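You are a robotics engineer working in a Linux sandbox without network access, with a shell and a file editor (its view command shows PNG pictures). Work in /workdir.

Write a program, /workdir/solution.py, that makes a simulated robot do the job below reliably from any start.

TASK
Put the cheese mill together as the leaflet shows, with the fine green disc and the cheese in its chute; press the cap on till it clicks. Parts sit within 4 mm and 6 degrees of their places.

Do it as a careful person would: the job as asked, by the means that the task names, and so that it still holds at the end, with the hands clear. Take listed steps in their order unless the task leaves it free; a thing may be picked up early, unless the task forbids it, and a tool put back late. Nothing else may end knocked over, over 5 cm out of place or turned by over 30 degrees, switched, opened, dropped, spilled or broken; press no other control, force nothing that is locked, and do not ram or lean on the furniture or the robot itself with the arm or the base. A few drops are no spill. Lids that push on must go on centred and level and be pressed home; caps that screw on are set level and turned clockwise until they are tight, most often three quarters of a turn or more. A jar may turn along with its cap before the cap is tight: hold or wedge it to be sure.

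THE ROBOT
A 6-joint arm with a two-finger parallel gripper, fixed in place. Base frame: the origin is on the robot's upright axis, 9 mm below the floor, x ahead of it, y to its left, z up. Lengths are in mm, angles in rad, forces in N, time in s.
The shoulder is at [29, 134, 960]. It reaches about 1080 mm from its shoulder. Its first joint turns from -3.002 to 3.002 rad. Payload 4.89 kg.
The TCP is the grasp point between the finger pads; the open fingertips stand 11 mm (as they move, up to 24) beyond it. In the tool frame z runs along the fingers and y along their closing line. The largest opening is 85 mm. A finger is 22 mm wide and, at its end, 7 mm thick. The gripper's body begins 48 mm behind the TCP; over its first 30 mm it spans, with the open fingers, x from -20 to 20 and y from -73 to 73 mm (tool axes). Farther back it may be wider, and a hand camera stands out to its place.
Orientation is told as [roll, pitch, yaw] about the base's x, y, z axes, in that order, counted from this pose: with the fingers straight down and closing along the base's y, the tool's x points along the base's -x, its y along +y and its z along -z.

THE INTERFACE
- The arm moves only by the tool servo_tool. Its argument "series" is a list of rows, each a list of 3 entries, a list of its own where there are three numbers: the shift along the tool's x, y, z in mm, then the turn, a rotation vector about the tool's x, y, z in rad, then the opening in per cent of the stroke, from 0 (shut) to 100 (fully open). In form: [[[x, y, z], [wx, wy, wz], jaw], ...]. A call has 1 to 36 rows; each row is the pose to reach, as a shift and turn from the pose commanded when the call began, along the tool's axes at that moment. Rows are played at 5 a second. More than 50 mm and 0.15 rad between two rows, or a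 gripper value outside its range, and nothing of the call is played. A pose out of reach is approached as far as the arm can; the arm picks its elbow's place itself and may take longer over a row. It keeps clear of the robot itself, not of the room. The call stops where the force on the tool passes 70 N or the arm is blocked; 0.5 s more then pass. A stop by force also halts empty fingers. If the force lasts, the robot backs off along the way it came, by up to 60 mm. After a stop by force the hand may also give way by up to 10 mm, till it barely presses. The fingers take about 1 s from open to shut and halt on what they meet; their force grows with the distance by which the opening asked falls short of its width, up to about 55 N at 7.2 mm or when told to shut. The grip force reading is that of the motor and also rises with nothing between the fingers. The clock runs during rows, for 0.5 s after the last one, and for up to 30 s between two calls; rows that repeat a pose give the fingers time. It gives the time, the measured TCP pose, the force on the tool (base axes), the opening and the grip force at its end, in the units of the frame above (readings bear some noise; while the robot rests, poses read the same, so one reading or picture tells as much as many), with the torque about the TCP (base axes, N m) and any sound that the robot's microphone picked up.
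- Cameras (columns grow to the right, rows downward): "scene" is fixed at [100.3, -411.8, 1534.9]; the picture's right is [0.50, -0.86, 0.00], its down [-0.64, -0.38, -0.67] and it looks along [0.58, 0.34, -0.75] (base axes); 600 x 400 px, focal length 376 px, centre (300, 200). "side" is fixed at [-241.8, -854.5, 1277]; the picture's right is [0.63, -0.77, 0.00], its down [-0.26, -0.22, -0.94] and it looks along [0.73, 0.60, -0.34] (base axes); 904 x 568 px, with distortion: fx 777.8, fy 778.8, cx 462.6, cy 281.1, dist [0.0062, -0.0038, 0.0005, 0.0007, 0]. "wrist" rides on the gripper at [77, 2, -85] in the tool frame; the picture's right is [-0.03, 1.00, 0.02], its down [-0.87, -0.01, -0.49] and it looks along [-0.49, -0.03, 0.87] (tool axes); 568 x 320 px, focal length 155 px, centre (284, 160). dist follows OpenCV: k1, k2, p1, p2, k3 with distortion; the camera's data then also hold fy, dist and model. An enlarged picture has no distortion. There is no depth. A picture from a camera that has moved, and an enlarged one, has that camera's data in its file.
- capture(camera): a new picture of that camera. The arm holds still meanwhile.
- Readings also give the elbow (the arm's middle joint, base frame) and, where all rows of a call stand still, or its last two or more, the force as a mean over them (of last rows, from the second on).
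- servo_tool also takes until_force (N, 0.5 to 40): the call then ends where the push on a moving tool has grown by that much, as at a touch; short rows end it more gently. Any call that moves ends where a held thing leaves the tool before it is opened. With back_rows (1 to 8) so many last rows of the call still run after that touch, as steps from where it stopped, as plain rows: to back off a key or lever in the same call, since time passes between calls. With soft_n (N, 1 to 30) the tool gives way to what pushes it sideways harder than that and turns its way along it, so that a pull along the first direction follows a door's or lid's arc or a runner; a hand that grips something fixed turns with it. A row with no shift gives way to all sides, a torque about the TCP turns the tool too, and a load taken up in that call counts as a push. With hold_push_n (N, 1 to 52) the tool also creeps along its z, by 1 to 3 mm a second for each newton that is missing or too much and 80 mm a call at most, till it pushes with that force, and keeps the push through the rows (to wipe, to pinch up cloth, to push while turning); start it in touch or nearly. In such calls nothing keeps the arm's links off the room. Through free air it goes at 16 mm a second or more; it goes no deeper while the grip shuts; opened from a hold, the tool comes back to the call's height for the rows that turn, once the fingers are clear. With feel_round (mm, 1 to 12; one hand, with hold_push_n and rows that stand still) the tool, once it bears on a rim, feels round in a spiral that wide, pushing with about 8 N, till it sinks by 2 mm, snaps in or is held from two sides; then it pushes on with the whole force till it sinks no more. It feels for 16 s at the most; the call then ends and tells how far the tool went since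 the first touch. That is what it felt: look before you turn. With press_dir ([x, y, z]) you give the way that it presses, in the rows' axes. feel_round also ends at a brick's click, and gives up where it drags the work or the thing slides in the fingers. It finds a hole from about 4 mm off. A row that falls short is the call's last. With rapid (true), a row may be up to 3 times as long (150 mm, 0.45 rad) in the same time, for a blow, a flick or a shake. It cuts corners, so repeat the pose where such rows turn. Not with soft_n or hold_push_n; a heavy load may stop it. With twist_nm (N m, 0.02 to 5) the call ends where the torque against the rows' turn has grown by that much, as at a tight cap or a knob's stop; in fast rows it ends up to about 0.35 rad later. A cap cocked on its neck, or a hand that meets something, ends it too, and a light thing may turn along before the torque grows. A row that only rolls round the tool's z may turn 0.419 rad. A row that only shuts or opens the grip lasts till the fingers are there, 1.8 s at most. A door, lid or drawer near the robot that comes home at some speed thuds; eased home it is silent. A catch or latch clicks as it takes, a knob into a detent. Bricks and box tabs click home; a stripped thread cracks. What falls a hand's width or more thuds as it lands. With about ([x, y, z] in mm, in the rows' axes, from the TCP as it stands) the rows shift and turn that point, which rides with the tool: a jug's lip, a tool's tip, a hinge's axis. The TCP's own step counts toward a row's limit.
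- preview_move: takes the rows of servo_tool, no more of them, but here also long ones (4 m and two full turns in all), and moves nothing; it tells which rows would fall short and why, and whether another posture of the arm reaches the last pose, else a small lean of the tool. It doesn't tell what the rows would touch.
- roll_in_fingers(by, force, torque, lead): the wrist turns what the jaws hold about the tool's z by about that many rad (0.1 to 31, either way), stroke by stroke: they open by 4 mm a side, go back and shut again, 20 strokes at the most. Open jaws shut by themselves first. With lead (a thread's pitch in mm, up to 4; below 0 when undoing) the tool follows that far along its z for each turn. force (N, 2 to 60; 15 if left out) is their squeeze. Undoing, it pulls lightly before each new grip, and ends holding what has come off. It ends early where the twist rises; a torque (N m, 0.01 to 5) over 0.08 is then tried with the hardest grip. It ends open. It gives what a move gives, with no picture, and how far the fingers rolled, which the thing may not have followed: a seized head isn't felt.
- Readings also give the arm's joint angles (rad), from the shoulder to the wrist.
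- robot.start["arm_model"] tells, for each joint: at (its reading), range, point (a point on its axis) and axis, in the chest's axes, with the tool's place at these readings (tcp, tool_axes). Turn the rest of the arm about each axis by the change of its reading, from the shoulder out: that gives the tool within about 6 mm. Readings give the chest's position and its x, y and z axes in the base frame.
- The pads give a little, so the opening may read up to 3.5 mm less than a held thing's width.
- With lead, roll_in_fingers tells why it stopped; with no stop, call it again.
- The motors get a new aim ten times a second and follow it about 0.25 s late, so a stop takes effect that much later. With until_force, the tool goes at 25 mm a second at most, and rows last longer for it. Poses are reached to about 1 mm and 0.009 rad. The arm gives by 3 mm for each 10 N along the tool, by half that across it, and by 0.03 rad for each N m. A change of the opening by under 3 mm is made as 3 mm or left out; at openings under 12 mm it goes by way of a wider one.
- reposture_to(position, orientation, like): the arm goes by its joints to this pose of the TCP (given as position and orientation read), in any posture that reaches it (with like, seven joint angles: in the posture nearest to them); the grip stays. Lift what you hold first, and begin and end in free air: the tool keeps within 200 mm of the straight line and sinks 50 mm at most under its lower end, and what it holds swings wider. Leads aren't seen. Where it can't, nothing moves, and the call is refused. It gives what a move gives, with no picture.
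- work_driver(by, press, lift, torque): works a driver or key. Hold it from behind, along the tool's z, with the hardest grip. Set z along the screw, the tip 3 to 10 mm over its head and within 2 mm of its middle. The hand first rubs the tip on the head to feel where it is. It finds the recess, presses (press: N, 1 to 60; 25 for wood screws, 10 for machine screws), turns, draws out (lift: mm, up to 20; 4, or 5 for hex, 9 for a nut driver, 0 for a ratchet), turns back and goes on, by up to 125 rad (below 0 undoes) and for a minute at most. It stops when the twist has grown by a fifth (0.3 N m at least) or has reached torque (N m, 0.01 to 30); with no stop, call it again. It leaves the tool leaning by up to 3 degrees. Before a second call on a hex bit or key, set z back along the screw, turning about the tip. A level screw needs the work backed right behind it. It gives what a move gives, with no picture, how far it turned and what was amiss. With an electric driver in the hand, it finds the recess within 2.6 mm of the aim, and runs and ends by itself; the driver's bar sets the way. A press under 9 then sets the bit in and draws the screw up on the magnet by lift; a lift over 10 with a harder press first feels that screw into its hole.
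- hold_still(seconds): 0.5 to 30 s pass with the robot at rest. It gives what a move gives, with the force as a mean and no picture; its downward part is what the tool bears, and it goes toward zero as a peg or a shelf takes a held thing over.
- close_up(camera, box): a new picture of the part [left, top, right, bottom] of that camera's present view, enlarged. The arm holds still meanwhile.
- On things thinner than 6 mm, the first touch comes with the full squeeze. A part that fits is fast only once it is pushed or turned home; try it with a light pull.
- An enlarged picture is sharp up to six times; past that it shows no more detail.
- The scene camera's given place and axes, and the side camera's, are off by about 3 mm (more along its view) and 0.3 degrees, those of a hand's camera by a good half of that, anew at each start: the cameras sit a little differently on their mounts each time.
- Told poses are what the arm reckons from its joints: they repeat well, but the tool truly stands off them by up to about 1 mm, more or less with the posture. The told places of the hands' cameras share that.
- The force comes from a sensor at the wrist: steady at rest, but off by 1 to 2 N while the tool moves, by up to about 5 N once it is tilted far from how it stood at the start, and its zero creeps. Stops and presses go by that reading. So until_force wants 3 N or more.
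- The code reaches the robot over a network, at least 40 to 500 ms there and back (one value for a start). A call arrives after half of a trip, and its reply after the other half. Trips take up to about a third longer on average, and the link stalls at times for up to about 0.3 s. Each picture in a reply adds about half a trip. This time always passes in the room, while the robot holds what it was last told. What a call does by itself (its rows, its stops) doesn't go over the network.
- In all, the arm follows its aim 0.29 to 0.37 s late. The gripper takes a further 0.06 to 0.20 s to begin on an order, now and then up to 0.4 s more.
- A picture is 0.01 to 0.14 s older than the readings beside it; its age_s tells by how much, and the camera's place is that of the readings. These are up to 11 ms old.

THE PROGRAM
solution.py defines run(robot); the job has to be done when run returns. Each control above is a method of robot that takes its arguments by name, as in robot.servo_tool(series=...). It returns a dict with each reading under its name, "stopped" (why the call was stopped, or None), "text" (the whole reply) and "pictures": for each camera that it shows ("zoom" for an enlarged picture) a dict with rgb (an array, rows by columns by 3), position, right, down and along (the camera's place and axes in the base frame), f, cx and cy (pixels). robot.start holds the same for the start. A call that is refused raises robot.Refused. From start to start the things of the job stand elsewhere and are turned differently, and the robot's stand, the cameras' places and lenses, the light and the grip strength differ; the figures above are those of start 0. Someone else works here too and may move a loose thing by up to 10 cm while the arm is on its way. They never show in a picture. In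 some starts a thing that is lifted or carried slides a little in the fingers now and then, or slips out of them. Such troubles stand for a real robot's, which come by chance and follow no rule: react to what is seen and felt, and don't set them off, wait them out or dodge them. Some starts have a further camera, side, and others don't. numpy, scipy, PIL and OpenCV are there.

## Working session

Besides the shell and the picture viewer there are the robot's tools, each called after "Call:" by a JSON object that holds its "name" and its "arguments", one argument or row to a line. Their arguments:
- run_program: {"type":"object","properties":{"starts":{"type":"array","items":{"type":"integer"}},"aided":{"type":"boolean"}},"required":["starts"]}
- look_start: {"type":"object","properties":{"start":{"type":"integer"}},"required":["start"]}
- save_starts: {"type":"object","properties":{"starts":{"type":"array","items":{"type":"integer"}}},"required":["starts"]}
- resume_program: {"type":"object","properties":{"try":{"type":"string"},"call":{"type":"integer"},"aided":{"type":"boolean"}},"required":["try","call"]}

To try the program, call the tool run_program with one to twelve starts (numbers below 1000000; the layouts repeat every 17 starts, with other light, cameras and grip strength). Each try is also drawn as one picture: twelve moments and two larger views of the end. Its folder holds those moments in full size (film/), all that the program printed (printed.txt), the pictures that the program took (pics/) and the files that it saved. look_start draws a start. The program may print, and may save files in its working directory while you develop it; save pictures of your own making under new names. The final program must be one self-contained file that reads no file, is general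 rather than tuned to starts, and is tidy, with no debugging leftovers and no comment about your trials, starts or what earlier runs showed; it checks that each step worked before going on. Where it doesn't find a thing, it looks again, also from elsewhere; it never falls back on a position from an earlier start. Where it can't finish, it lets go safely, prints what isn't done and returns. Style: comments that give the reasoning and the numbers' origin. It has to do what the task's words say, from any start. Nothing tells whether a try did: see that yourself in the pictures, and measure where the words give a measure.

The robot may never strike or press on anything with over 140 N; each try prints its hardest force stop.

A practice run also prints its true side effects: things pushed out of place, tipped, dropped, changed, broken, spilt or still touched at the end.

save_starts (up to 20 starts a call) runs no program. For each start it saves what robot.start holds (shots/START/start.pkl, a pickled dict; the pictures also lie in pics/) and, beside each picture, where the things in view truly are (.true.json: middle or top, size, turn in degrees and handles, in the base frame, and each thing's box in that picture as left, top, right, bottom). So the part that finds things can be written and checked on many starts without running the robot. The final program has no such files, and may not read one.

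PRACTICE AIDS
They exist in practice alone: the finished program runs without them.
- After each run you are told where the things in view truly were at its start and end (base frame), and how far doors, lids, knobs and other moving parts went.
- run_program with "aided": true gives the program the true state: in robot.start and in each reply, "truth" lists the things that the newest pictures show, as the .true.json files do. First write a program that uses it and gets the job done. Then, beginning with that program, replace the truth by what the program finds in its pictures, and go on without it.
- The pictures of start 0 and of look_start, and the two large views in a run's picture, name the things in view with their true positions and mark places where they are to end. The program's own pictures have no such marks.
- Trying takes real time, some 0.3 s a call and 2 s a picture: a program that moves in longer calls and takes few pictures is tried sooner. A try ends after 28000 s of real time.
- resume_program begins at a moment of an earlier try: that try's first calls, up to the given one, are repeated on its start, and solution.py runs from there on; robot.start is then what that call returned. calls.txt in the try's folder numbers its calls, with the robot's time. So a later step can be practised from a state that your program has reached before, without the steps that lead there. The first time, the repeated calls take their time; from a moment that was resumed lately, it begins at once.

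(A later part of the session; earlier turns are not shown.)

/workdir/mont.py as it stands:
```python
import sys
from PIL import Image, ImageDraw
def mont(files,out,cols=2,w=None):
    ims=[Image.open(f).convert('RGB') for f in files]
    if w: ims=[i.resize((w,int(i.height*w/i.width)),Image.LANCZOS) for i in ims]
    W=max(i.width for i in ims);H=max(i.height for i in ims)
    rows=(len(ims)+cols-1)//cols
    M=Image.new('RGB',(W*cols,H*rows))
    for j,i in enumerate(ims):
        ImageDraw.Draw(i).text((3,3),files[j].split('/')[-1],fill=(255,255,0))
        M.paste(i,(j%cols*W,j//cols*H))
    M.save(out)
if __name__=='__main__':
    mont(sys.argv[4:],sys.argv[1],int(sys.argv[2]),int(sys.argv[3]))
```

Call:
{"name": "run_program", "arguments": {
  "starts": [0,2,3,5,7,8],
  "aided": true
}}

```text
start 0: the program ran to its end; ended at 962 s after 429 calls; force stops 0; side effects: none; picture: runs/011_start0/film.png
truly, at the start (base frame, mm): cheese mill base middle [682.0, -121.0, 768.0], turned -119.0 degrees; mill leg middle [783.0, 249.0, 812.0], turned 174.0 degrees; mill leg middle [817.0, 215.0, 812.0], turned -95.0 degrees; mill leg middle [850.0, 181.0, 812.0], turned 127.0 degrees; catch cup middle [499.0, -175.0, 773.0], turned -124.0 degrees; mill housing middle [830.0, -3.0, 760.0], turned 68.0 degrees; mill spindle middle [884.0, 146.0, 809.0], turned 166.0 degrees; fine shredding disc middle [430.0, -290.0, 758.0], turned -105.0 degrees; mill lid middle [722.0, 132.0, 767.0], turned 138.0 degrees; cheese cube middle [642.0, -426.0, 760.0], turned 2.0 degrees; cheese pusher middle [886.0, -197.0, 767.0], turned -167.0 degrees; mill crank middle [943.0, 86.0, 814.0], turned -46.0 degrees; spindle cap middle [659.0, -476.0, 757.0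], turned 63.0 degrees
truly, at the end (base frame, mm): cheese mill base middle [682.0, -121.0, 768.0], turned -119.0 degrees; mill leg middle [743.0, -155.0, 828.0], turned 53.0 degrees; mill leg middle [679.0, -51.0, 828.0], turned -94.0 degrees; mill leg middle [621.0, -154.0, 828.0], turned 97.0 degrees; catch cup middle [683.0, -121.0, 793.0], turned -123.0 degrees; mill housing middle [693.0, -127.0, 865.0], turned -119.0 degrees; mill spindle middle [683.0, -120.0, 904.0], turned 138.0 degrees; fine shredding disc middle [683.0, -121.0, 879.0], turned -46.0 degrees; mill lid middle [692.0, -126.0, 894.0], turned -119.0 degrees; cheese cube middle [654.0, -105.0, 883.0], turned 61.0 degrees; cheese pusher middle [654.0, -105.0, 912.0], turned 150.0 degrees; mill crank middle [669.0, -144.0, 931.0], turned -120.0 degrees; spindle cap middle [683.0, -120.0, 957.0], turned 78.0 degrees; coarse shredding disc middle [659.0, -285.0, 758.0], turned -132.0 degrees; parts block middle [781.0, 78.0, 775.0], turned -88.0 degrees
The cheese mill is put together.

start 2: the program ran to its end; ended at 219 s after 91 calls; force stops 0; side effects: none; picture: runs/011_start2/film.png
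truly, at the start (base frame, mm): cheese mill base middle [602.0, -359.0, 751.0], turned -127.0 degrees; mill leg middle [820.0, -84.0, 796.0], turned -2.0 degrees; mill leg middle [853.0, -119.0, 796.0], turned 81.0 degrees; mill leg middle [885.0, -155.0, 796.0], turned -167.0 degrees; catch cup middle [431.0, -356.0, 757.0], turned -163.0 degrees; mill housing middle [847.0, -328.0, 743.0], turned -135.0 degrees; mill spindle middle [918.0, -190.0, 792.0], turned -76.0 degrees; fine shredding disc middle [312.0, -400.0, 741.0], turned 32.0 degrees; mill lid middle [706.0, -187.0, 750.0], turned -151.0 degrees; cheese cube middle [409.0, -526.0, 743.0], turned 52.0 degrees; cheese pusher middle [635.0, -508.0, 750.0], turned -148.0 degrees; mill crank middle [975.0, -253.0, 797.0], turned -48.0 degrees; spindle cap middle [703.0, -547.0, 741.0], turned -158.0 degrees; idler roller middle [178.0, -570.0, 765.0], turned 120.0 degrees; drive roller middle [140.0, -520.0, 765.0], turned 120.0 degrees; scraper strip middle [199.0, -619.0, 756.0], turned -150.0 degrees
truly, at the end (base frame, mm): cheese mill base middle [602.0, -359.0, 751.0], turned -127.0 degrees; mill leg middle [820.0, -84.0, 796.0], turned -2.0 degrees; mill leg middle [853.0, -119.0, 796.0], turned 81.0 degrees; mill leg middle [885.0, -155.0, 796.0], turned -167.0 degrees; catch cup middle [431.0, -356.0, 757.0], turned -163.0 degrees; mill housing middle [847.0, -328.0, 743.0], turned -135.0 degrees; mill spindle middle [918.0, -190.0, 792.0], turned -76.0 degrees; fine shredding disc middle [312.0, -400.0, 741.0], turned 32.0 degrees; mill lid middle [706.0, -187.0, 750.0], turned -151.0 degrees; cheese cube middle [409.0, -526.0, 743.0], turned 52.0 degrees; cheese pusher middle [635.0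, -508.0, 750.0], turned -148.0 degrees; mill crank middle [975.0, -253.0, 797.0], turned -48.0 degrees; spindle cap middle [703.0, -547.0, 741.0], turned -158.0 degrees
Not finished: the leg was not found. Not fitted: leg, leg, leg, cup, housing, spindle, green disc, lid, cheese, pusher, crank, cap.

start 3: the program ran to its end; ended at 1070 s after 451 calls; force stops 0; side effects: none; picture: runs/011_start3/film.png
truly, at the start (base frame, mm): cheese mill base middle [662.0, -141.0, 768.0], turned -135.0 degrees; mill leg middle [770.0, 162.0, 812.0], turned -129.0 degrees; mill leg middle [811.0, 137.0, 812.0], turned 101.0 degrees; mill leg middle [852.0, 113.0, 812.0], turned 55.0 degrees; catch cup middle [528.0, -213.0, 773.0], turned -110.0 degrees; mill housing middle [696.0, 79.0, 760.0], turned -39.0 degrees; mill spindle middle [893.0, 88.0, 809.0], turned -68.0 degrees; fine shredding disc middle [456.0, -324.0, 758.0], turned 154.0 degrees; mill lid middle [858.0, -40.0, 767.0], turned -9.0 degrees; cheese cube middle [581.0, -386.0, 760.0], turned 173.0 degrees; cheese pusher middle [741.0, -485.0, 767.0], turned -25.0 degrees; mill crank middle [966.0, 44.0, 814.0], turned -31.0 degrees; spindle cap middle [868.0, -159.0, 757.0], turned 100.0 degrees; parts block middle [856.0, 111.0, 775.0], turned -31.0 degrees; coarse shredding disc middle [684.0, -318.0, 758.0], turned -122.0 degrees
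truly, at the end (base frame, mm): cheese mill base middle [662.0, -141.0, 768.0], turned -135.0 degrees; mill leg middle [711.0, -191.0, 828.0], turned -158.0 degrees; mill leg middle [678.0, -74.0, 828.0], turned 86.0 degrees; mill leg middle [594.0, -157.0, 828.0], turned 26.0 degrees; catch cup middle [664.0, -140.0, 793.0], turned -112.0 degrees; mill housing middle [671.0, -150.0, 865.0], turned -135.0 degrees; mill spindle middle [663.0, -142.0, 904.0], turned -98.0 degrees; fine shredding disc middle [663.0, -143.0, 879.0], turned -176.0 degrees; mill lid middle [671.0, -151.0, 894.0], turned -136.0 degrees; cheese cube middle [639.0, -120.0, 883.0], turned 132.0 degrees; cheese pusher middle [640.0, -119.0, 912.0], turned -46.0 degrees; mill crank middle [643.0, -161.0, 931.0], turned -136.0 degrees; spindle cap middle [663.0, -142.0, 957.0], turned 84.0 degrees; coarse shredding disc middle [684.0, -318.0, 758.0], turned -122.0 degrees; parts block middle [758.0, 39.0, 775.0], turned -80.0 degrees
The cheese mill is put together.

start 5: the program ran to its end; ended at 193 s after 76 calls; force stops 0; side effects: none; picture: runs/011_start5/film.png
truly, at the start (base frame, mm): cheese mill base middle [594.0, -183.0, 750.0], turned -132.0 degrees; mill leg middle [727.0, 160.0, 794.0], turned 2.0 degrees; mill leg middle [770.0, 138.0, 794.0], turned 57.0 degrees; mill leg middle [813.0, 117.0, 794.0], turned 125.0 degrees; catch cup middle [424.0, -219.0, 755.0], turned -109.0 degrees; mill housing middle [645.0, 40.0, 742.0], turned -132.0 degrees; mill spindle middle [856.0, 95.0, 791.0], turned 71.0 degrees; fine shredding disc middle [362.0, -330.0, 740.0], turned 67.0 degrees; mill lid middle [789.0, -35.0, 749.0], turned -113.0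 degrees; cheese cube middle [699.0, -286.0, 742.0], turned 140.0 degrees; cheese pusher middle [475.0, -380.0, 749.0], turned 90.0 degrees; mill crank middle [932.0, 56.0, 796.0], turned -27.0 degrees; spindle cap middle [458.0, -449.0, 739.0], turned -89.0 degrees; drive roller middle [256.0, -496.0, 764.0], turned 130.0 degrees; idler roller middle [304.0, -538.0, 764.0], turned 130.0 degrees; roller rest middle [306.0, -551.0, 750.0], turned -140.0 degrees
truly, at the end (base frame, mm): cheese mill base middle [594.0, -183.0, 750.0], turned -132.0 degrees; mill leg middle [727.0, 160.0, 794.0], turned 2.0 degrees; mill leg middle [770.0, 138.0, 794.0], turned 57.0 degrees; mill leg middle [813.0, 117.0, 794.0], turned 125.0 degrees; catch cup middle [424.0, -219.0, 755.0], turned -109.0 degrees; mill housing middle [645.0, 40.0, 742.0], turned -132.0 degrees; mill spindle middle [856.0, 95.0, 791.0], turned 71.0 degrees; fine shredding disc middle [362.0, -330.0, 740.0], turned 67.0 degrees; mill lid middle [789.0, -35.0, 749.0], turned -113.0 degrees; cheese cube middle [699.0, -286.0, 742.0], turned 140.0 degrees; cheese pusher middle [475.0, -380.0, 749.0], turned 90.0 degrees; mill crank middle [932.0, 56.0, 796.0], turned -27.0 degrees; spindle cap middle [458.0, -449.0, 739.0], turned -89.0 degrees
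Not finished: the leg was not found. Not fitted: leg, leg, leg, cup, housing, spindle, green disc, lid, cheese, pusher, crank, cap.

start 7: the program ran to its end; ended at 1245 s after 516 calls; force stops 0; side effects: none; picture: runs/011_start7/film.png
truly, at the start (base frame, mm): cheese mill base middle [485.0, -345.0, 757.0], turned -140.0 degrees; mill leg middle [700.0, -64.0, 801.0], turned -145.0 degrees; mill leg middle [724.0, -105.0, 801.0], turned 173.0 degrees; mill leg middle [747.0, -147.0, 801.0], turned -47.0 degrees; catch cup middle [266.0, -313.0, 762.0], turned -167.0 degrees; mill housing middle [591.0, -118.0, 749.0], turned 94.0 degrees; mill spindle middle [771.0, -189.0, 798.0], turned 129.0 degrees; fine shredding disc middle [188.0, -397.0, 747.0], turned -163.0 degrees; mill lid middle [676.0, -325.0, 756.0], turned -138.0 degrees; cheese cube middle [215.0, -516.0, 749.0], turned 39.0 degrees; cheese pusher middle [399.0, -209.0, 756.0], turned -67.0 degrees; mill crank middle [813.0, -263.0, 803.0], turned -61.0 degrees; spindle cap middle [517.0, -189.0, 746.0], turned 18.0 degrees; parts block middle [749.0, -151.0, 764.0], turned -60.0 degrees
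truly, at the end (base frame, mm): cheese mill base middle [484.0, -345.0, 757.0], turned -140.0 degrees; mill leg middle [530.0, -399.0, 817.0], turned -175.0 degrees; mill leg middle [506.0, -278.0, 817.0], turned 153.0 degrees; mill leg middle [415.0, -355.0, 817.0], turned -78.0 degrees; catch cup middle [485.0, -345.0, 782.0], turned -129.0 degrees; mill housing middle [493.0, -355.0, 853.0], turned -140.0 degrees; mill spindle middle [485.0, -346.0, 892.0], turned 110.0 degrees; fine shredding disc middle [485.0, -346.0, 867.0], turned -138.0 degrees; mill lid middle [493.0, -355.0, 882.0], turned -140.0 degrees; cheese cube middle [464.0, -318.0, 871.0], turned 40.0 degrees; cheese pusher middle [399.0, -209.0, 756.0], turned -67.0 degrees; mill crank middle [814.0, -263.0, 802.0], turned -61.0 degrees; spindle cap middle [517.0, -189.0, 746.0], turned 18.0 degrees
Trying again: the cup is not in the fingers.
Trying again: the green disc is not where it was.
Trying again: the cheese does not sit on its seat.
Not finished: the hand can't get at the cheese as it lies. Not fitted: cheese, pusher, crank, cap.

start 8: the program ran to its end; ended at 660 s after 290 calls; force stops 0; side effects: none; picture: runs/011_start8/film.png
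truly, at the start (base frame, mm): cheese mill base middle [470.0, -387.0, 767.0], turned -151.0 degrees; mill leg middle [733.0, -194.0, 811.0], turned -128.0 degrees; mill leg middle [752.0, -239.0, 811.0], turned -73.0 degrees; mill leg middle [770.0, -283.0, 811.0], turned -126.0 degrees; catch cup middle [308.0, -395.0, 772.0], turned -149.0 degrees; mill housing middle [709.0, -383.0, 759.0], turned -143.0 degrees; mill spindle middle [789.0, -328.0, 808.0], turned -133.0 degrees; fine shredding disc middle [199.0, -457.0, 757.0], turned -153.0 degrees; mill lid middle [613.0, -251.0, 766.0], turned -162.0 degrees; cheese cube middle [351.0, -731.0, 759.0], turned 45.0 degrees; cheese pusher middle [404.0, -255.0, 766.0], turned -125.0 degrees; mill crank middle [821.0, -406.0, 813.0], turned -68.0 degrees; spindle cap middle [313.0, -312.0, 756.0], turned -77.0 degrees; idler roller middle [55.0, -575.0, 779.0], turned 116.0 degrees; scraper strip middle [71.0, -624.0, 770.0], turned -154.0 degrees; scraper strip middle [89.0, -661.0, 770.0], turned -154.0 degrees
truly, at the end (base frame, mm): cheese mill base middle [470.0, -387.0, 767.0], turned -151.0 degrees; mill leg middle [504.0, -448.0, 827.0], turned -152.0 degrees; mill leg middle [504.0, -325.0, 827.0], turned -81.0 degrees; mill leg middle [400.0, -382.0, 827.0], turned -149.0 degrees; catch cup middle [471.0, -387.0, 792.0], turned -151.0 degrees; mill housing middle [476.0, -398.0, 863.0], turned -151.0 degrees; mill spindle middle [470.0, -388.0, 902.0], turned -159.0 degrees; fine shredding disc middle [283.0, -438.0, 757.0], turned -153.0 degrees; mill lid middle [613.0, -251.0, 766.0], turned -162.0 degrees; cheese cube middle [351.0, -731.0, 759.0], turned 45.0 degrees; cheese pusher middle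 [404.0, -255.0, 766.0], turned -125.0 degrees; mill crank middle [821.0, -406.0, 812.0], turned -68.0 degrees; spindle cap middle [313.0, -312.0, 756.0], turned -77.0 degrees
Trying again: the green disc is not where it was.
Not finished: the hand can't get at the green disc as it lies. Not fitted: green disc, lid, cheese, pusher, crank, cap.
```

```bash
cd /workdir; for s in 2 5; do echo == $s; cut -c1-170 runs/011_start$s/log.txt | head -50; done
```

```text
== 2
  19 #8 fit standing base 0.94 636 mid [ 601.5 -360.6 750.3] tilt 0 yaw -127 v001
  46 #24 fit calibrate base 0.93 5700 [ 0. -0. 0.] [ 0. 0. -0.] v002
  46 #24 fit calibrate base 0.93 5700 [-0. -0. 0.] [0. 0. 0.] v003
  73 #33 fit standing crank 0.43 330 mid [ 727.2 -587.3 798.8] tilt 2 yaw -56 v004
  76 #35 fit standing crank 0.41 322 mid [ 750.7 -548. 798.9] tilt 4 yaw 31 v005
  81 #37 fit standing crank 0.44 227 mid [ 180.5 -466.3 798.9] tilt 2 yaw -157 v006
  87 #39 fit standing crank 0.42 302 mid [ 750.1 -550.6 798.7] tilt 5 yaw -153 v007
  95 #41 fit standing lid 0.95 614 mid [ 706.2 -186.2 749.9] tilt 0 yaw -151 v008
 102 #43 fit standing housing 0.87 767 mid [ 847.1 -328. 742.9] tilt 0 yaw -135 v009
 111 #45 fit standing crank 0.54 226 mid [ 162.5 -477.1 775.9] tilt 0 yaw -150 v010
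 117 #47 fit standing crank 0.37 325 mid [ 763. -557.8 776. ] tilt 0 yaw 32 v011
 119 #49 fit standing crank 0.45 316 mid [ 763.2 -639.4 776.1] tilt 0 yaw 124 v012
 124 #51 fit standing crank 0.53 226 mid [ 319. -692.9 776.1] tilt 0 yaw -131 v013
 131 #53 fit standing cup 0.81 211 mid [ 431.9 -355.7 757. ] tilt 1 yaw 0 v014
 135 #55 fit standing green disc 0.95 349 mid [ 312. -400.6 741.1] tilt 0 yaw -0 v015
 141 #57 fit standing coarse disc 0.94 349 mid [ 524.9 -520. 740.9] tilt 0 yaw 0 v016
 145 #59 fit standing pusher 0.81 126 mid [ 634.6 -507. 749.8] tilt 0 yaw 33 v017
 151 #61 fit standing cheese 0.84 126 mid [ 409. -525.5 743.1] tilt 0 yaw 53 v018
 156 #63 fit standing cap 0.91 134 mid [ 702.9 -547.1 740.1] tilt 0 yaw 0 v019
 177 #71 fit standing crank 0.43 332 mid [ 727.6 -587.1 798.7] tilt 2 yaw -57 v020
 183 #73 fit standing crank 0.56 226 mid [ 170.6 -496.3 798.6] tilt 2 yaw -150 v021
 186 #75 fit standing rack 0.53 227 mid [ 131. -546.3 743. ] tilt 0 yaw 41 v022
 189 #77 fit find_rack rack 0.48 224 mid [ 132.4 -548.4 743. ] tilt 0 yaw 37 v023
 189 #77 fit find_rack leg 0.33 225 mid [ 50.1 -603.8 795.5] tilt 0 yaw 37 v024
 189 #77 fit find_rack spindle 0.29 261 mid [ 55.1 -601.4 791.9] tilt 0 yaw 37 v025
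 189 #77 fit find_rack leg 0.27 224 mid [ 93.2 -589.8 795.6] tilt 0 yaw 37 v026
 189 #77 fit find_rack spindle 0.32 258 mid [ 87.4 -582.6 792.1] tilt 0 yaw 37 v027
 189 #77 fit find_rack leg 0.36 219 mid [ 128.5 -555.1 795.6] tilt 0 yaw 37 v028
 189 #77 fit find_rack spindle 0.33 254 mid [ 136.7 -552. 792. ] tilt 0 yaw 37 v029
 189 #77 fit find_rack leg 0.26 218 mid [ 172.4 -518. 795.5] tilt 0 yaw 37 v030
 189 #77 fit find_rack spindle 0.40 159 mid [ 161.1 -516. 792. ] tilt 0 yaw 37 v031
 189 #77 SURVEY ['leg', 'leg', 'leg', 'spindle'] 731.9336622639654 [ 1.4 -0.9 -1.2] [-0.1 0. -0.1]
 189 #77 FIND leg
 217 #91 FOUND leg None TRUTH [([820.0, -84.0, 796.0], 0, -2.0)]
 217 #91 PRINT Not finished: the leg was not found. Not fitted: leg, leg, leg, cup, housing, spindle, green disc, lid, cheese, pusher, crank, cap.
 217 #91 END cpu 40
== 5
  18 #8 fit standing base 0.95 636 mid [ 592.9 -182.2 751.1] tilt 0 yaw -132 v001
  48 #24 fit calibrate base 0.95 5683 [0. 0. 0.] [0. 0. 0.] v002
  48 #24 fit calibrate base 0.95 5683 [0. 0. 0.] [ 0. 0. -0.] v003
  76 #33 fit standing crank 0.49 337 mid [ 842.2 -386.3 796.8] tilt 5 yaw 154 v004
  81 #35 fit standing crank 0.59 218 mid [ 380.3 -352.7 796.8] tilt 3 yaw -118 v005
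  85 #37 fit standing rack 0.53 232 mid [ 343. -418.7 741. ] tilt 0 yaw 56 v006
  89 #39 fit find_rack rack 0.45 216 mid [ 342.9 -419.7 741. ] tilt 0 yaw 56 v007
  89 #39 fit find_rack leg 0.39 224 mid [ 284.8 -503.9 793.5] tilt 0 yaw 56 v008
  89 #39 fit find_rack spindle 0.40 260 mid [ 294. -502.8 789.9] tilt 0 yaw 56 v009
  89 #39 fit find_rack leg 0.37 224 mid [ 310. -466.4 793.6] tilt 0 yaw 56 v010
  89 #39 fit find_rack spindle 0.43 258 mid [ 313.1 -462. 789.9] tilt 0 yaw 56 v011
  89 #39 fit find_rack leg 0.52 219 mid [ 335.9 -423.4 793.4] tilt 0 yaw 56 v012
  89 #39 fit find_rack spindle 0.53 259 mid [ 341.2 -423.6 790. ] tilt 0 yaw 56 v013
  89 #39 fit find_rack leg 0.29 109 mid [ 364. -384.6 793.5] tilt 0 yaw 56 v014
  89 #39 fit find_rack spindle 0.34 161 mid [ 361.6 -382.5 790. ] tilt 0 yaw 56 v015
  99 #41 fit standing lid 0.95 612 mid [789.2 -35.6 748. ] tilt 0 yaw -113 v016
 107 #43 fit standing housing 0.92 769 mid [644.8 38.9 741.2] tilt 0 yaw -131 v017
 114 #45 fit standing cup 0.83 211 mid [ 424.3 -218.9 755.1] tilt 0 yaw 0 v018
 119 #47 fit standing green disc 0.94 231 mid [ 362.3 -329.7 739.4] tilt 0 yaw 0 v019
 125 #49 fit standing coarse disc 0.94 349 mid [ 667.6 -397.9 739.2] tilt 0 yaw -0 v020
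 130 #51 fit standing pusher 0.81 145 mid [ 475. -379.6 747.9] tilt 0 yaw 90 v021
 136 #53 fit standing cheese 0.93 106 mid [ 698.6 -286.3 741.3] tilt 0 yaw 51 v022
 142 #55 fit standing cap 0.82 103 mid [ 458.1 -449.2 738.4] tilt 0 yaw -0 v023
 158 #61 SURVEY ['leg', 'leg', 'leg', 'spindle'] 730.0101919938054 [-1.2 -0.6 2.2] [-0. 0.1 0. ]
 158 #61 FIND leg
 190 #76 FOUND leg None TRUTH [([727.0, 160.0, 794.0], 0, 2.0)]
 190 #76 PRINT Not finished: the leg was not found. Not fitted: leg, leg, leg, cup, housing, spindle, green disc, lid, cheese, pusher, crank, cap.
 190 #76 END cpu 34
```

```bash
cd /workdir && echo == 8; grep -A100 "PLAN green" runs/011_start8/log.txt | cut -c1-220; echo == 7;  grep -A200 "PLAN cup" runs/011_start7/log.txt | cut -c1-220 | grep -v "mill True"
```

```text
== 8
 528 #242 PLAN green disc seat mid [ 198.5 -457.3 756.6] tilt 0 yaw -90 grip [ 0. 0. 30.8] w 20 lean 0 0 cost 1.2 0.0 cpu 0
 534 #244 fit pick green disc 0.94 326 [-0. 0. -0.] [-0.1 0.2 0. ] v052
 537 #246 fit pick green disc 0.20 285 [ 0.2 -1.9 -0.1] [ 0. -0. -0.] v053
 539 #247 PRINT Trying again: the green disc is not where it was.
 539 #247 FIND green disc
 552 #253 changes [(5498, array([ 236., -447., 770.])), (664, array([ 164., -189., 771.])), (88, array([ 147., -627., 783.])), (84, array([ 158., -576., 776.])), (38, array([ 256., -711., 771.])), (729, array([ 471., -37
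 573 #260 hunt at [ 235.6 -447.4 770. ] 5498 cpu 3
 573 #260 fit find_among green disc 0.91 180 mid [ 282.1 -438.2 740.1] tilt 175 yaw 136 v054
 573 #260 fit find_among green disc 0.90 187 mid [ 282.6 -437.3 742.4] tilt 174 yaw 47 v055
 573 #260 fit find_among green disc 0.87 142 mid [ 282.7 -438. 742.8] tilt 173 yaw 132 v056
 573 #260 fit find_among green disc 0.90 198 mid [ 283.1 -438.4 746. ] tilt 176 yaw -134 v057
 573 #260 fit find_among green disc 0.91 197 mid [ 283.8 -438.8 740.2] tilt 178 yaw -171 v058
 573 #260 fit find_among green disc 0.89 199 mid [ 283.3 -438.9 745.8] tilt 175 yaw 84 v059
 596 #267 hunt at [ 158.4 -576.4 776.4] 84 cpu 4
 596 #267 fit find_among green disc 0.58 419 mid [ 126.8 -603.4 734.6] tilt 107 yaw -39 v060
 596 #267 fit find_among green disc 0.63 307 mid [ 144.7 -568.9 735.1] tilt 103 yaw -175 v061
 596 #267 fit find_among green disc 0.67 371 mid [ 163. -594.9 734.8] tilt 99 yaw 9 v062
 596 #267 fit find_among green disc 0.59 295 mid [ 158.6 -586.3 736.1] tilt 99 yaw 26 v063
 596 #267 fit find_among green disc 0.54 368 mid [ 132.3 -601.3 735.1] tilt 108 yaw -49 v064
 596 #267 fit find_among green disc 0.42 556 mid [ 142.1 -610.1 738.3] tilt 73 yaw 118 v065
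 618 #274 hunt at [ 147.3 -627.1 782.6] 88 cpu 3
 618 #274 fit find_among green disc 0.47 471 mid [ 120.9 -658.4 736.1] tilt 109 yaw -84 v066
 618 #274 fit find_among green disc 0.61 608 mid [ 136.1 -644.3 736.7] tilt 108 yaw -153 v067
 618 #274 fit find_among green disc 0.42 426 mid [ 131.9 -648.3 737.4] tilt 110 yaw 48 v068
 618 #274 fit find_among green disc 0.48 478 mid [ 125.3 -656. 736.4] tilt 109 yaw 44 v069
 618 #274 fit find_among green disc 0.46 365 mid [ 148.1 -650.1 737.8] tilt 115 yaw -122 v070
 618 #274 fit find_among green disc 0.50 374 mid [ 128.6 -659.9 737. ] tilt 115 yaw -74 v071
 639 #281 hunt at [ 470.9 -371.4 822.8] 729 cpu 3
 639 #281 fit find_among green disc 0.65 61 mid [ 449.2 -344.2 832.1] tilt 155 yaw -75 v072
 639 #281 fit find_among green disc 0.31 104 mid [ 508.4 -383.6 765. ] tilt 171 yaw 142 v073
 639 #281 fit find_among green disc 0.59 40 mid [ 446.7 -343.6 825.7] tilt 155 yaw -90 v074
 639 #281 fit find_among green disc 0.20 58 mid [ 450.8 -347.4 814.2] tilt 166 yaw 19 v075
 639 #281 fit find_among green disc 0.20 59 mid [ 450.5 -348.3 818.3] tilt 167 yaw -46 v076
 639 #281 fit find_among green disc 0.24 58 mid [ 455.3 -347.6 808.1] tilt 164 yaw 1 v077
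 639 #283 FOUND green disc mid [ 449.2 -344.2 832.1] tilt 155 yaw -75 TRUTH [([283.0, -438.0, 757.0], 0, -153.0)]
 659 #290 PRINT Not finished: the hand can't get at the green disc as it lies. Not fitted: green disc, lid, cheese, pusher, crank, cap.
 659 #290 END cpu 70
== 7
 362 #160 PLAN cup seat mid [ 266.6 -313.6 762.2] tilt 1 yaw -90 grip [ 0. 46.9 55.3] w 4 lean 8 9 cost 0.8 0.3 cpu 0
 368 #162 fit pick cup 0.87 214 [-0. 0.6 0.5] [-0.3 0.3 -0.3] v038
 370 #164 fit pick cup 0.89 198 [-0. -0.3 0. ] [-0. 0.1 -0. ] v039
 380 #169 stop pick [ 146.3 -164.8 14.8] [ 0.2 -0.2 49.6] [-0.3 0. -0.2] 0.0 row 9: the held thing left the tool; the com
 388 #172 PRINT Trying again: the cup is not in the fingers.
 388 #172 FIND cup
 400 #178 changes [(809, array([ 88., -452., 764.])), (1097, array([ 155., -145., 762.])), (134, array([ 124., -637., 764.])), (123, array([ 136., -544., 764.])), (69, array([ 148., -783., 763.])), (80, array([ 176., -65
 423 #187 hunt at [ 155.4 -145.3 761.7] 1097 cpu 4
 423 #187 fit find_among cup 0.36 474 mid [ 119.1 -129.7 728.6] tilt 137 yaw 161 v040
 423 #187 fit find_among cup 0.36 471 mid [ 119. -129.6 728.5] tilt 137 yaw 166 v041
 423 #187 fit find_among cup 0.33 472 mid [ 117.2 -116.4 726.6] tilt 137 yaw 172 v042
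 423 #187 fit find_among cup 0.32 427 mid [ 134.6 -167.9 738. ] tilt 130 yaw 151 v043
 423 #187 fit find_among cup 0.30 442 mid [ 162.9 -186.9 777. ] tilt 144 yaw -12 v044
 423 #187 fit find_among cup 0.30 434 mid [ 180.2 -113.2 741. ] tilt 85 yaw -175 v045
 444 #193 hunt at [ 416.1 -351.6 807.4] 29 cpu 4
 444 #193 fit find_among cup 0.23 427 mid [ 422.6 -344.4 777.2] tilt 68 yaw 22 v046
 444 #193 fit find_among cup 0.24 450 mid [ 425.6 -357.9 771.4] tilt 63 yaw -151 v047
 444 #193 fit find_among cup 0.23 416 mid [ 421.6 -349.7 772.4] tilt 70 yaw -167 v048
 444 #193 fit find_among cup 0.22 434 mid [ 419.6 -343.7 779.4] tilt 69 yaw 72 v049
 444 #193 fit find_among cup 0.24 458 mid [ 421.1 -338.1 788.8] tilt 72 yaw 31 v050
 444 #193 fit find_among cup 0.23 456 mid [ 422.8 -353.4 775.7] tilt 66 yaw 18 v051
 468 #201 hunt at [ 88.2 -452. 763.5] 809 cpu 3
 468 #201 fit find_among cup 0.69 460 mid [ 86.9 -564.7 759.2] tilt 62 yaw -149 v052
 468 #201 fit find_among cup 0.59 508 mid [ 67.9 -526.1 739.9] tilt 108 yaw -75 v053
 468 #201 fit find_among cup 0.61 438 mid [ 68.9 -527. 735.5] tilt 114 yaw -113 v054
 468 #201 fit find_among cup 0.64 397 mid [ 86.6 -563.5 758.8] tilt 64 yaw -165 v055
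 468 #201 fit find_among cup 0.53 353 mid [ 82.5 -561.4 750.4] tilt 68 yaw -124 v056
 468 #201 fit find_among cup 0.67 457 mid [ 88. -569.7 749.8] tilt 62 yaw 36 v057
 489 #208 hunt at [ 136.2 -544.3 764.4] 123 cpu 4
 489 #208 fit find_among cup 0.61 447 mid [ 94.5 -557.8 734.2] tilt 102 yaw -86 v058
 489 #208 fit find_among cup 0.62 432 mid [ 92.9 -556.9 741.1] tilt 102 yaw 38 v059
 489 #208 fit find_among cup 0.58 379 mid [ 87.5 -557.7 741.9] tilt 100 yaw 139 v060
 489 #208 fit find_among cup 0.53 395 mid [ 92.6 -556.5 736.5] tilt 100 yaw -65 v061
 489 #208 fit find_among cup 0.55 391 mid [ 91.1 -555.6 742. ] tilt 100 yaw 142 v062
 489 #208 fit find_among cup 0.55 354 mid [ 93.1 -556.5 741.1] tilt 102 yaw 62 v063
 512 #215 hunt at [ 123.6 -637.1 764.1] 134 cpu 3
 512 #215 fit find_among cup 0.46 420 mid [ 137.3 -666.6 744.6] tilt 85 yaw -23 v064
 512 #215 fit find_among cup 0.47 446 mid [ 139.9 -666.9 770.1] tilt 60 yaw 158 v065
 512 #215 fit find_among cup 0.51 569 mid [ 120.8 -678.9 736.3] tilt 96 yaw -136 v066
 512 #215 fit find_among cup 0.41 389 mid [ 134.2 -679.1 757.4] tilt 98 yaw 156 v067
 512 #215 fit find_among cup 0.38 419 mid [ 135.1 -674.5 753.3] tilt 66 yaw -20 v068
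 512 #215 fit find_among cup 0.44 379 mid [ 132.9 -681.7 761.8] tilt 109 yaw 135 v069
 535 #223 hunt at [ 266.7 -313.2 796.9] 125 cpu 4
 535 #223 fit find_among cup 0.48 508 mid [ 260.9 -315.4 793.8] tilt 161 yaw -137 v070
 535 #223 fit find_among cup 0.48 516 mid [ 265.3 -309. 795.6] tilt 160 yaw 173 v071
 535 #223 fit find_among cup 0.43 523 mid [ 261.7 -315.4 797.6] tilt 164 yaw -159 v072
 535 #223 fit find_among cup 0.48 530 mid [ 270.8 -313.3 793.3] tilt 160 yaw -108 v073
 535 #223 fit find_among cup 0.46 531 mid [ 268.1 -309.7 793.4] tilt 161 yaw 141 v074
 535 #223 fit find_among cup 0.46 535 mid [ 268. -307.9 797.9] tilt 162 yaw 95 v075
 547 #225 fit standing cup 0.76 186 mid [ 265.5 -313.9 762.1] tilt 1 yaw 0 v076
 547 #227 FOUND cup mid [ 265.5 -313.9 762.1] tilt 1 yaw 0 TRUTH [([265.0, -314.0, 762.0], 0, -169.0)]
 561 #233 PLAN cup seat mid [ 265.5 -313.9 762.1] tilt 1 yaw -90 grip [ 0. 46.9 55.3] w 4 lean 8 9 cost 0.8 0.3 cpu 0
 567 #235 fit pick cup 0.87 214 [0.3 0.4 0.7] [-0.2 0.2 -0.3] v078
 569 #237 fit pick cup 0.89 198 [-0. -0.1 -0.1] [-0. 0. -0.] v079
 583 #245 hold True [0.1 1.1 0. ] [-0.2 -0. 0.4] 4.1 19.2 [0.84, 0.83, 0.84] v080
 589 #247 hold True [ 0. 0. -0.] [-0.1 -0. 0.1] 4.1 19.0 [0.85, 0.85, 0.85] v081
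 601 #255 stop sink [-0.1 -0.1 0.6] [-0.3 -0.2 90.1] [-0.6 -0.3 0.9] 4.1 row 11: the force on the tool changed by as
 615 #261 fit check_seat cup 0.82 473 [-0.4 -0.3 0.3] [0.2 0.1 0. ] v082
 629 #267 PLAN housing seat mid [ 591.7 -117.6 748.4] tilt 0 yaw 94 grip [ -0. -53.9 29. ] w 5 lean 0 0 cost 0.8 0.4 cpu 0
 637 #269 fit pick housing 0.89 718 [-0.6 -0.1 0.2] [ 0.1 -0. -0.1] v083
 640 #271 fit pick housing 0.88 579 [0.3 0.1 0.2] [ 0. -0. -0.] v084
 654 #279 hold True [-0.2 0.2 0.1] [-0.3 -0.2 0.4] 5.2 19.7 [0.88, 0.88, 0.88] v085
 662 #282 hold True [-0.2 -0. 0.1] [-0.1 -0.2 0.1] 5.2 19.7 [0.88, 0.88, 0.88] v086
 697 #297 fit check_seat housing 0.91 1459 [ 0. 0.9 -0.8] [ 0.1 -0.1 0. ] v087
 711 #303 PLAN spindle seat mid [ 772.4 -189.1 797.6] tilt 0 yaw -30 grip [ 0. 0. 84.5] w 10 lean 0 0 cost 0.3 0.0 cpu 0
 718 #305 fit pick spindle 0.86 257 [-1. 0.4 0.6] [0.1 0.1 0. ] v088
 722 #307 fit pick spindle 0.88 257 [-0.1 -0. -0. ] [-0.1 0. 0. ] v089
 734 #314 hold True [-0.2 0.3 0. ] [ 0.3 -0.2 -0. ] 9.9 13.6 [0.8, 0.8, 0.77] v090
 741 #316 hold True [-0. 0. 0.] [-0.1 -0.1 -0. ] 9.9 13.8 [0.82, 0.82, 0.82] v091
 756 #324 stop sink [-0. 1.2 -0.4] [-0.1 0.4 89.7] [-1.4 0.5 4.3] 9.9 row 25: the force on the tool changed by as
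 771 #331 fit check_seat spindle 0.91 512 [-0.1 -0.5 -0.9] [-0. -0. -0.] v092
 784 #337 PLAN green disc seat mid [ 188.5 -396.8 746.8] tilt 0 yaw -90 grip [ 0. 0. 30.8] w 20 lean 0 0 cost 1.2 0.0 cpu 0
 790 #339 fit pick green disc 0.20 326 [-0.9 1.1 0.2] [-0. 0. -0.] v093
 793 #340 PRINT Trying again: the green disc is not where it was.
 793 #340 FIND green disc
 807 #346 changes [(59, array([ 25., -328., 757.])), (1336, array([ 95., -462., 761.])), (755, array([ 172., -650., 760.])), (1087, array([ 149., -145., 760.])), (4994, array([ 239., -398., 760.])), (37, array([ 214., -5
 828 #353 hunt at [ 238.8 -397.9 759.6] 4994 cpu 4
 828 #353 fit find_among green disc 0.92 175 mid [ 272.7 -405.6 730. ] tilt 174 yaw -127 v094
 828 #353 fit find_among green disc 0.91 196 mid [ 274.5 -406.8 730.9] tilt 178 yaw 14 v095
 828 #353 fit find_among green disc 0.91 199 mid [ 274.4 -406.8 736.1] tilt 174 yaw -138 v096
 828 #353 fit find_among green disc 0.91 196 mid [ 274.7 -406.5 731. ] tilt 179 yaw -29 v097
 828 #353 fit find_among green disc 0.90 195 mid [ 273. -405.5 731.6] tilt 176 yaw -65 v098
 853 #361 hunt at [ 95.2 -462.1 760.8] 1336 cpu 3
 853 #361 fit find_among green disc 0.63 527 mid [ 82.2 -584.7 731.8] tilt 115 yaw -2 v099
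 853 #361 fit find_among green disc 0.64 526 mid [ 91.1 -580.8 731.4] tilt 115 yaw -7 v100
 853 #361 fit find_among green disc 0.63 518 mid [ 80.7 -585.5 731.6] tilt 115 yaw 31 v101
 853 #361 fit find_among green disc 0.72 356 mid [ 78.7 -592.1 732.2] tilt 121 yaw 28 v102
 853 #361 fit find_among green disc 0.71 493 mid [ 67.7 -594.8 732.6] tilt 118 yaw -18 v103
 853 #361 fit find_among green disc 0.64 531 mid [ 91. -580.9 731.4] tilt 115 yaw -83 v104
 876 #368 hunt at [ 214.2 -500.9 759.9] 37 cpu 4
 876 #368 fit find_among green disc 0.15 193 mid [ 204.4 -499.8 774. ] tilt 152 yaw 179 v105
 876 #368 fit find_among green disc 0.11 183 mid [ 203.1 -502.8 770.7] tilt 163 yaw 115 v106
 876 #368 fit find_among green disc 0.11 142 mid [ 202.4 -501.4 774.6] tilt 159 yaw 173 v107
 876 #368 fit find_among green disc 0.11 188 mid [ 207.6 -510.9 781.7] tilt 153 yaw 146 v108
 876 #368 fit find_among green disc 0.11 141 mid [ 202.9 -497.7 766.9] tilt 160 yaw 165 v109
 876 #368 fit find_among green disc 0.10 140 mid [ 210. -510.6 782.9] tilt 160 yaw 123 v110
 902 #377 hunt at [ 24.9 -328.1 757.5] 59 cpu 4
 902 #377 fit find_among green disc 0.22 146 mid [ 1.7 -325.5 729.5] tilt 169 yaw -29 v111
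 902 #377 fit find_among green disc 0.22 160 mid [ -4.5 -329.3 730.6] tilt 168 yaw -38 v112
 902 #377 fit find_among green disc 0.21 181 mid [ -0.4 -327.7 730.3] tilt 165 yaw -39 v113
 902 #377 fit find_among green disc 0.18 174 mid [ -5.9 -316.4 734.7] tilt 166 yaw -28 v114
 902 #377 fit find_among green disc 0.24 146 mid [ -7.8 -331.9 731.9] tilt 167 yaw -46 v115
 902 #377 fit find_among green disc 0.18 194 mid [ 31.4 -327.1 750.1] tilt 163 yaw -46 v116
 925 #385 hunt at [ 149.2 -144.7 759.7] 1087 cpu 4
 925 #385 fit find_among green disc 0.21 154 mid [139.2 -64.5 727.7] tilt 179 yaw -103 v117
 925 #385 fit find_among green disc 0.17 138 mid [154.2 -66.3 722.8] tilt 175 yaw -177 v118
 925 #385 fit find_among green disc 0.16 171 mid [148.7 -66.4 726.4] tilt 176 yaw -172 v119
 925 #385 fit find_among green disc 0.22 153 mid [137.8 -63.7 726.4] tilt 175 yaw -109 v120
 925 #385 fit find_among green disc 0.22 167 mid [134.2 -64.7 726.2] tilt 171 yaw -104 v121
 925 #385 fit find_among green disc 0.29 187 mid [ 178.3 -182.6 772.6] tilt 160 yaw 107 v122
 947 #392 hunt at [ 188.5 -396.8 746.8] 125 cpu 4
 947 #392 fit find_among green disc 0.21 118 mid [ 183.1 -378.9 715.3] tilt 168 yaw -120 v123
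 947 #392 fit find_among green disc 0.23 97 mid [ 185.1 -373.8 715.2] tilt 165 yaw -101 v124
 947 #392 fit find_among green disc 0.24 99 mid [ 186.1 -372.1 715.8] tilt 160 yaw -107 v125
 947 #392 fit find_among green disc 0.18 131 mid [ 182.5 -377.1 720.4] tilt 164 yaw -73 v126
 947 #392 fit find_among green disc 0.23 109 mid [ 180.3 -383. 724.8] tilt 165 yaw -101 v127
 947 #392 fit find_among green disc 0.25 99 mid [ 184.2 -377.1 714.4] tilt 163 yaw -92 v128
 958 #394 fit standing green disc 0.92 349 mid [ 274.2 -405.9 746.7] tilt 0 yaw -0 v129
 958 #396 FOUND green disc mid [ 274.2 -405.9 746.7] tilt 0 yaw -0 TRUTH [([274.0, -406.0, 747.0], 0, -164.0)]
 972 #402 PLAN green disc seat mid [ 274.1 -405.9 746.7] tilt 0 yaw -75 grip [ 0. 0. 30.8] w 20 lean 0 0 cost 1.2 0.0 cpu 0
 978 #404 fit pick green disc 0.93 325 [ 0.5 0.1 -0.1] [-0.1 0.2 0. ] v131
 981 #406 fit pick green disc 0.91 284 [-0. 0. -0.2] [-0. -0. 0.] v132
 989 #410 hold True [-0.4 0.1 0. ] [-0. -0.2 -0. ] 20.0 21.4 [0.89, 0.89, 0.84] v133
 995 #412 hold True [-0. -0. 0.] [-0.2 -0.1 -0. ] 20.0 21.5 [0.9, 0.9, 0.83] v134
1024 #423 fit check_seat green disc 0.92 659 [-0. -0.1 -0.6] [-0. 0.1 0. ] v135
1037 #429 PLAN lid seat mid [ 676.1 -325.6 755.3] tilt 0 yaw -138 grip [ 0. -33. 42.9] w 32 lean 0 0 cost 0.8 0.0 cpu 0
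1043 #431 fit pick lid 0.84 576 [-0.2 0.2 0.7] [-0. 0.1 -0. ] v136
1045 #433 fit pick lid 0.80 515 [-0.2 0.2 -0. ] [ 0. -0. -0.] v137
1054 #437 hold True [-0.4 0.3 0. ] [-0.5 0.2 0.1] 31.9 21.3 [0.86, 0.86, 0.86] v138
1060 #439 hold True [-0.1 -0.1 -0. ] [-0. 0.1 -0. ] 31.9 21.7 [0.83, 0.83, 0.83] v139
1091 #451 fit check_seat lid 0.87 1201 [-0.3 -0.2 -0.9] [ 0.2 0.1 -0.4] v140
1104 #457 PLAN cheese seat mid [ 214.9 -516.5 748.5] tilt 0 yaw -51 grip [ 0. 0. 36.7] w 22 lean 0 0 cost 1.7 0.1 cpu 0
1111 #459 fit pick cheese 0.81 149 [0.6 0.3 0.5] [-0.1 -0.3 0.1] v141
1114 #461 fit pick cheese 0.81 149 [-0.4 -0. 0.8] [ 0. -0.5 -0.3] v142
1135 #473 hold True [-1.1 -0.1 2. ] [-0. 2.6 -0.1] 22.0 4.5 [0.56, 0.81, 0.81] v143
1142 #475 hold True [-0.5 -0. -0.2] [ 0. 2.3 -0.1] 22.0 4.2 [0.74, 0.89, 0.88] v144
1166 #487 fit check_seat cheese 0.72 112 [-1. -1.8 2.8] [-0.2 0.6 0.4] v145
1166 #487 PRINT Trying again: the cheese does not sit on its seat.
1166 #487 FIND cheese
1179 #493 changes [(73, array([ 77., -434., 746.])), (38, array([ 103., -484., 746.])), (58, array([ 118., -536., 747.])), (779, array([ 145., -143., 746.])), (219, array([ 217., -513., 746.])), (596, array([ 464., -309.
1199 #500 hunt at [ 464.5 -309.3 830.1] 596 cpu 3
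1199 #500 fit find_among cheese 0.90 195 mid [ 464.6 -317.5 871.7] tilt 92 yaw -145 v146
1199 #500 fit find_among cheese 0.90 196 mid [ 464.6 -317.4 871.7] tilt 88 yaw -46 v147
1199 #500 fit find_among cheese 0.90 191 mid [ 464.5 -317.6 871.6] tilt 89 yaw 43 v148
1199 #500 fit find_among cheese 0.89 193 mid [ 464.9 -317.5 871.6] tilt 176 yaw -9 v149
1224 #507 hunt at [ 525.4 -307.7 810.2] 226 cpu 3
1224 #507 fit find_among cheese 0.71 70 mid [ 513.8 -320.2 821.5] tilt 161 yaw 165 v150
1224 #507 fit find_among cheese 0.69 82 mid [ 512.3 -320.6 818.7] tilt 148 yaw -60 v151
1224 #507 fit find_among cheese 0.71 84 mid [ 512.9 -320.4 820.5] tilt 33 yaw -137 v152
1224 #507 fit find_among cheese 0.74 68 mid [ 515.7 -319.7 826.9] tilt 26 yaw -51 v153
1224 #507 fit find_among cheese 0.74 45 mid [ 514. -320.5 821.8] tilt 25 yaw -138 v154
1224 #507 fit find_among cheese 0.77 70 mid [ 512.2 -320.1 820.9] tilt 149 yaw 48 v155
1224 #509 FOUND cheese mid [ 512.2 -320.1 820.9] tilt 149 yaw 48 TRUTH [([464.0, -318.0, 871.0], 0, 40.0)]
1245 #516 PRINT Not finished: the hand can't get at the cheese as it lies. Not fitted: cheese, pusher, crank, cap.
1245 #516 END cpu 139
```

```bash
cd /workdir && python3 mont.py /tmp/m.png 2 520 runs/011_start2/chart.png runs/011_start5/chart.png runs/011_start7/chart.png runs/011_start8/chart.png
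```

```text
(no output)
```

View /tmp/m.png

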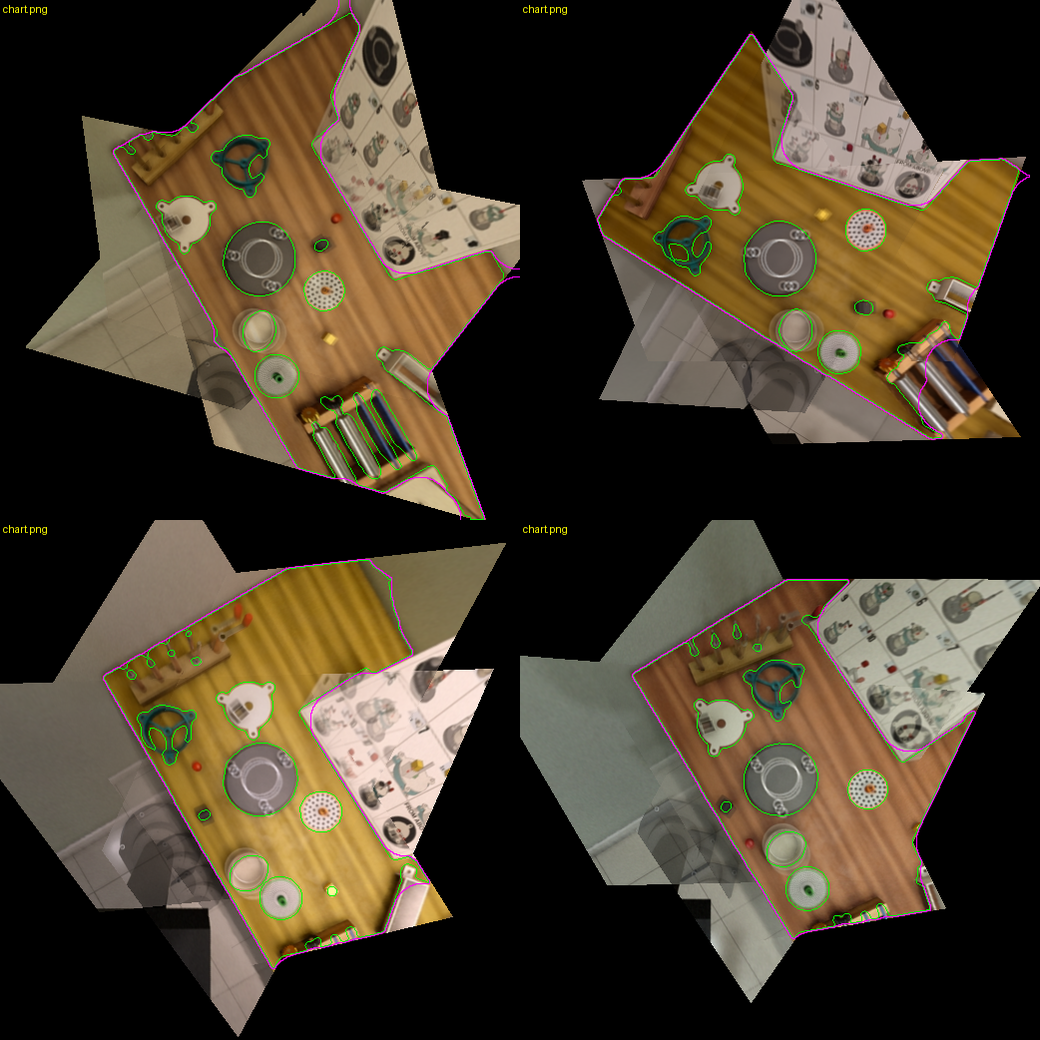

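```bash
cd /workdir && grep -A30 "PLAN crank" runs/011_start3/log.txt | cut -c1-200; grep -A12 "PLAN crank" runs/011_start0/log.txt | cut -c1-200; ls runs/011_start3/film; python3 mont.py /tmp/m.png 2 560 runs/011_start3/film/09* runs/011_start3/film/10* runs/011_start3/film/11* runs/011_start3/v*crank_pick* runs/011_start3/v*crank_hold*
```

```text
 896 #383 PLAN crank seat mid [965.8 44.3 814.8] tilt 3 yaw -31 grip [ 0. 0. 71.8] w 20 lean 3 0 cost 1.1 0.1 cpu 0
 903 #385 fit pick crank 0.85 333 [ 0.3 0.6 -0.5] [ 0. 0.3 -0.3] v072
 911 #387 fit pick crank 0.85 300 [ 0.1 0.1 -0.9] [-0.1 0.2 -0.1] v073
 923 #393 hold True [-0.1 -0. 0. ] [0. 0.3 0.1] 20.0 72.2 [0.83, 0.82, 0.83] v074
 931 #395 hold True [-0. -0. 0.1] [-0.2 -0.4 -0.1] 20.0 71.5 [0.83, 0.83, 0.83] v075
 931 #396 mill True [ 0.3 -0.1 -0.4] [ 0. -0. -0.1] 0.83
 968 #410 fit check_seat crank 0.82 611 [-0.7 0.4 0. ] [ 0. 1.2 -1. ] v076
 982 #416 PLAN cap seat mid [ 867.5 -158.7 756.7] tilt 0 yaw 165 grip [ 0. 0. 29.7] w 22 lean 0 0 cost 1.7 0.0 cpu 1
 990 #418 fit pick cap 0.85 132 [-0.2 -0.3 -0. ] [-0. 0.3 0. ] v077
 993 #420 fit pick cap 0.83 132 [0. 0.1 0.1] [-0.1 0.2 0.1] v078
1008 #428 hold True [-1.1 0.3 1.5] [ 0.1 -0.2 -0.1] 22.0 62.6 [0.64, 0.76, 0.66] v079
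1014 #430 hold True [-0. 0. 0.] [0. 0.1 0. ] 22.0 61.9 [0.77, 0.77, 0.69] v080
1014 #431 mill True [-0. -0.1 0.1] [ 0. -0. 0.] 0.82
1024 #434 stop sink [-0.3 0.8 1.2] [ 0.4 0.2 -74.8] [ 0.3 -0.2 1.8] 22.0 row 19: the force on the tool changed by as
1038 #440 fit check_seat cap 0.84 266 [ 0.2 -0.3 2.5] [-0. 0.7 0. ] v081
1051 #444 stop press_cap [ 661.3 -142.6 990.2] [ 0.1 -0.2 1.1] 0.0 row 11: the force on the tool changed by as
1054 #445 stop press_cap 20 [ 662.5 -142.4 989.7] [-0.5 0.2 17.8] 0.0
1056 #446 stop press_cap 35 [ 662.7 -143.1 988.5] [-1.4 1.2 33. ] 0.0 heard: snap
1069 #451 fit check_seat cap 0.86 266 [-0.1 0.3 1.7] [0.4 0.2 0. ] v082
1069 #451 PRINT The cheese mill is put together.
1069 #451 END cpu 68
 809 #366 PLAN crank seat mid [943. 85.7 815. ] tilt 4 yaw -46 grip [ 0. 0. 71.8] w 20 lean 4 0 cost 1.1 0.2 cpu 0
 817 #368 fit pick crank 0.84 330 [ 0.1 0.4 -0.8] [-0.1 0.3 -0.2] v072
 820 #370 fit pick crank 0.85 299 [ 0.1 0. -0.4] [-0. 0.1 -0.1] v073
 831 #375 hold True [-0.2 -0.2 -0.1] [-0.3 0.2 0.5] 20.0 55.2 [0.86, 0.85, 0.85] v074
 838 #377 hold True [-0. -0.2 0.1] [-0.3 -0. -0.3] 20.0 54.7 [0.91, 0.91, 0.91] v075
 838 #378 mill True [ 0.1 -0.4 -0.2] [-0. -0. 0.1] 0.8
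 870 #391 fit check_seat crank 0.83 611 [-1. 0.2 -0.6] [-0. 1.3 -0.6] v076
 883 #397 PLAN cap seat mid [ 658.8 -475.5 756.9] tilt 0 yaw 135 grip [ 0. 0. 29.7] w 22 lean 0 0 cost 1.7 0.0 cpu 1
 889 #399 fit pick cap 0.88 132 [-0.6 -0. -0. ] [-0. 0.2 0. ] v077
 893 #401 fit pick cap 0.84 132 [-0.2 0.2 0. ] [-0. 0.1 0. ] v078
 901 #405 hold True [-0.2 -0.1 0.4] [ 0. -0.4 -0. ] 21.6 42.8 [0.78, 0.8, 0.8] v079
 909 #407 hold True [-0.2 0. 0.3] [ 0.2 -0. 0. ] 21.6 42.9 [0.79, 0.8, 0.8] v080
 909 #408 mill True [0.1 0.2 0. ] [ 0. -0. -0.1] 0.81
00_0s.png
01_42s.png
02_80s.png
03_133s.png
04_186s.png
05_268s.png
06_336s.png
07_467s.png
08_647s.png
09_847s.png
10_941s.png
11_1070s.png
```

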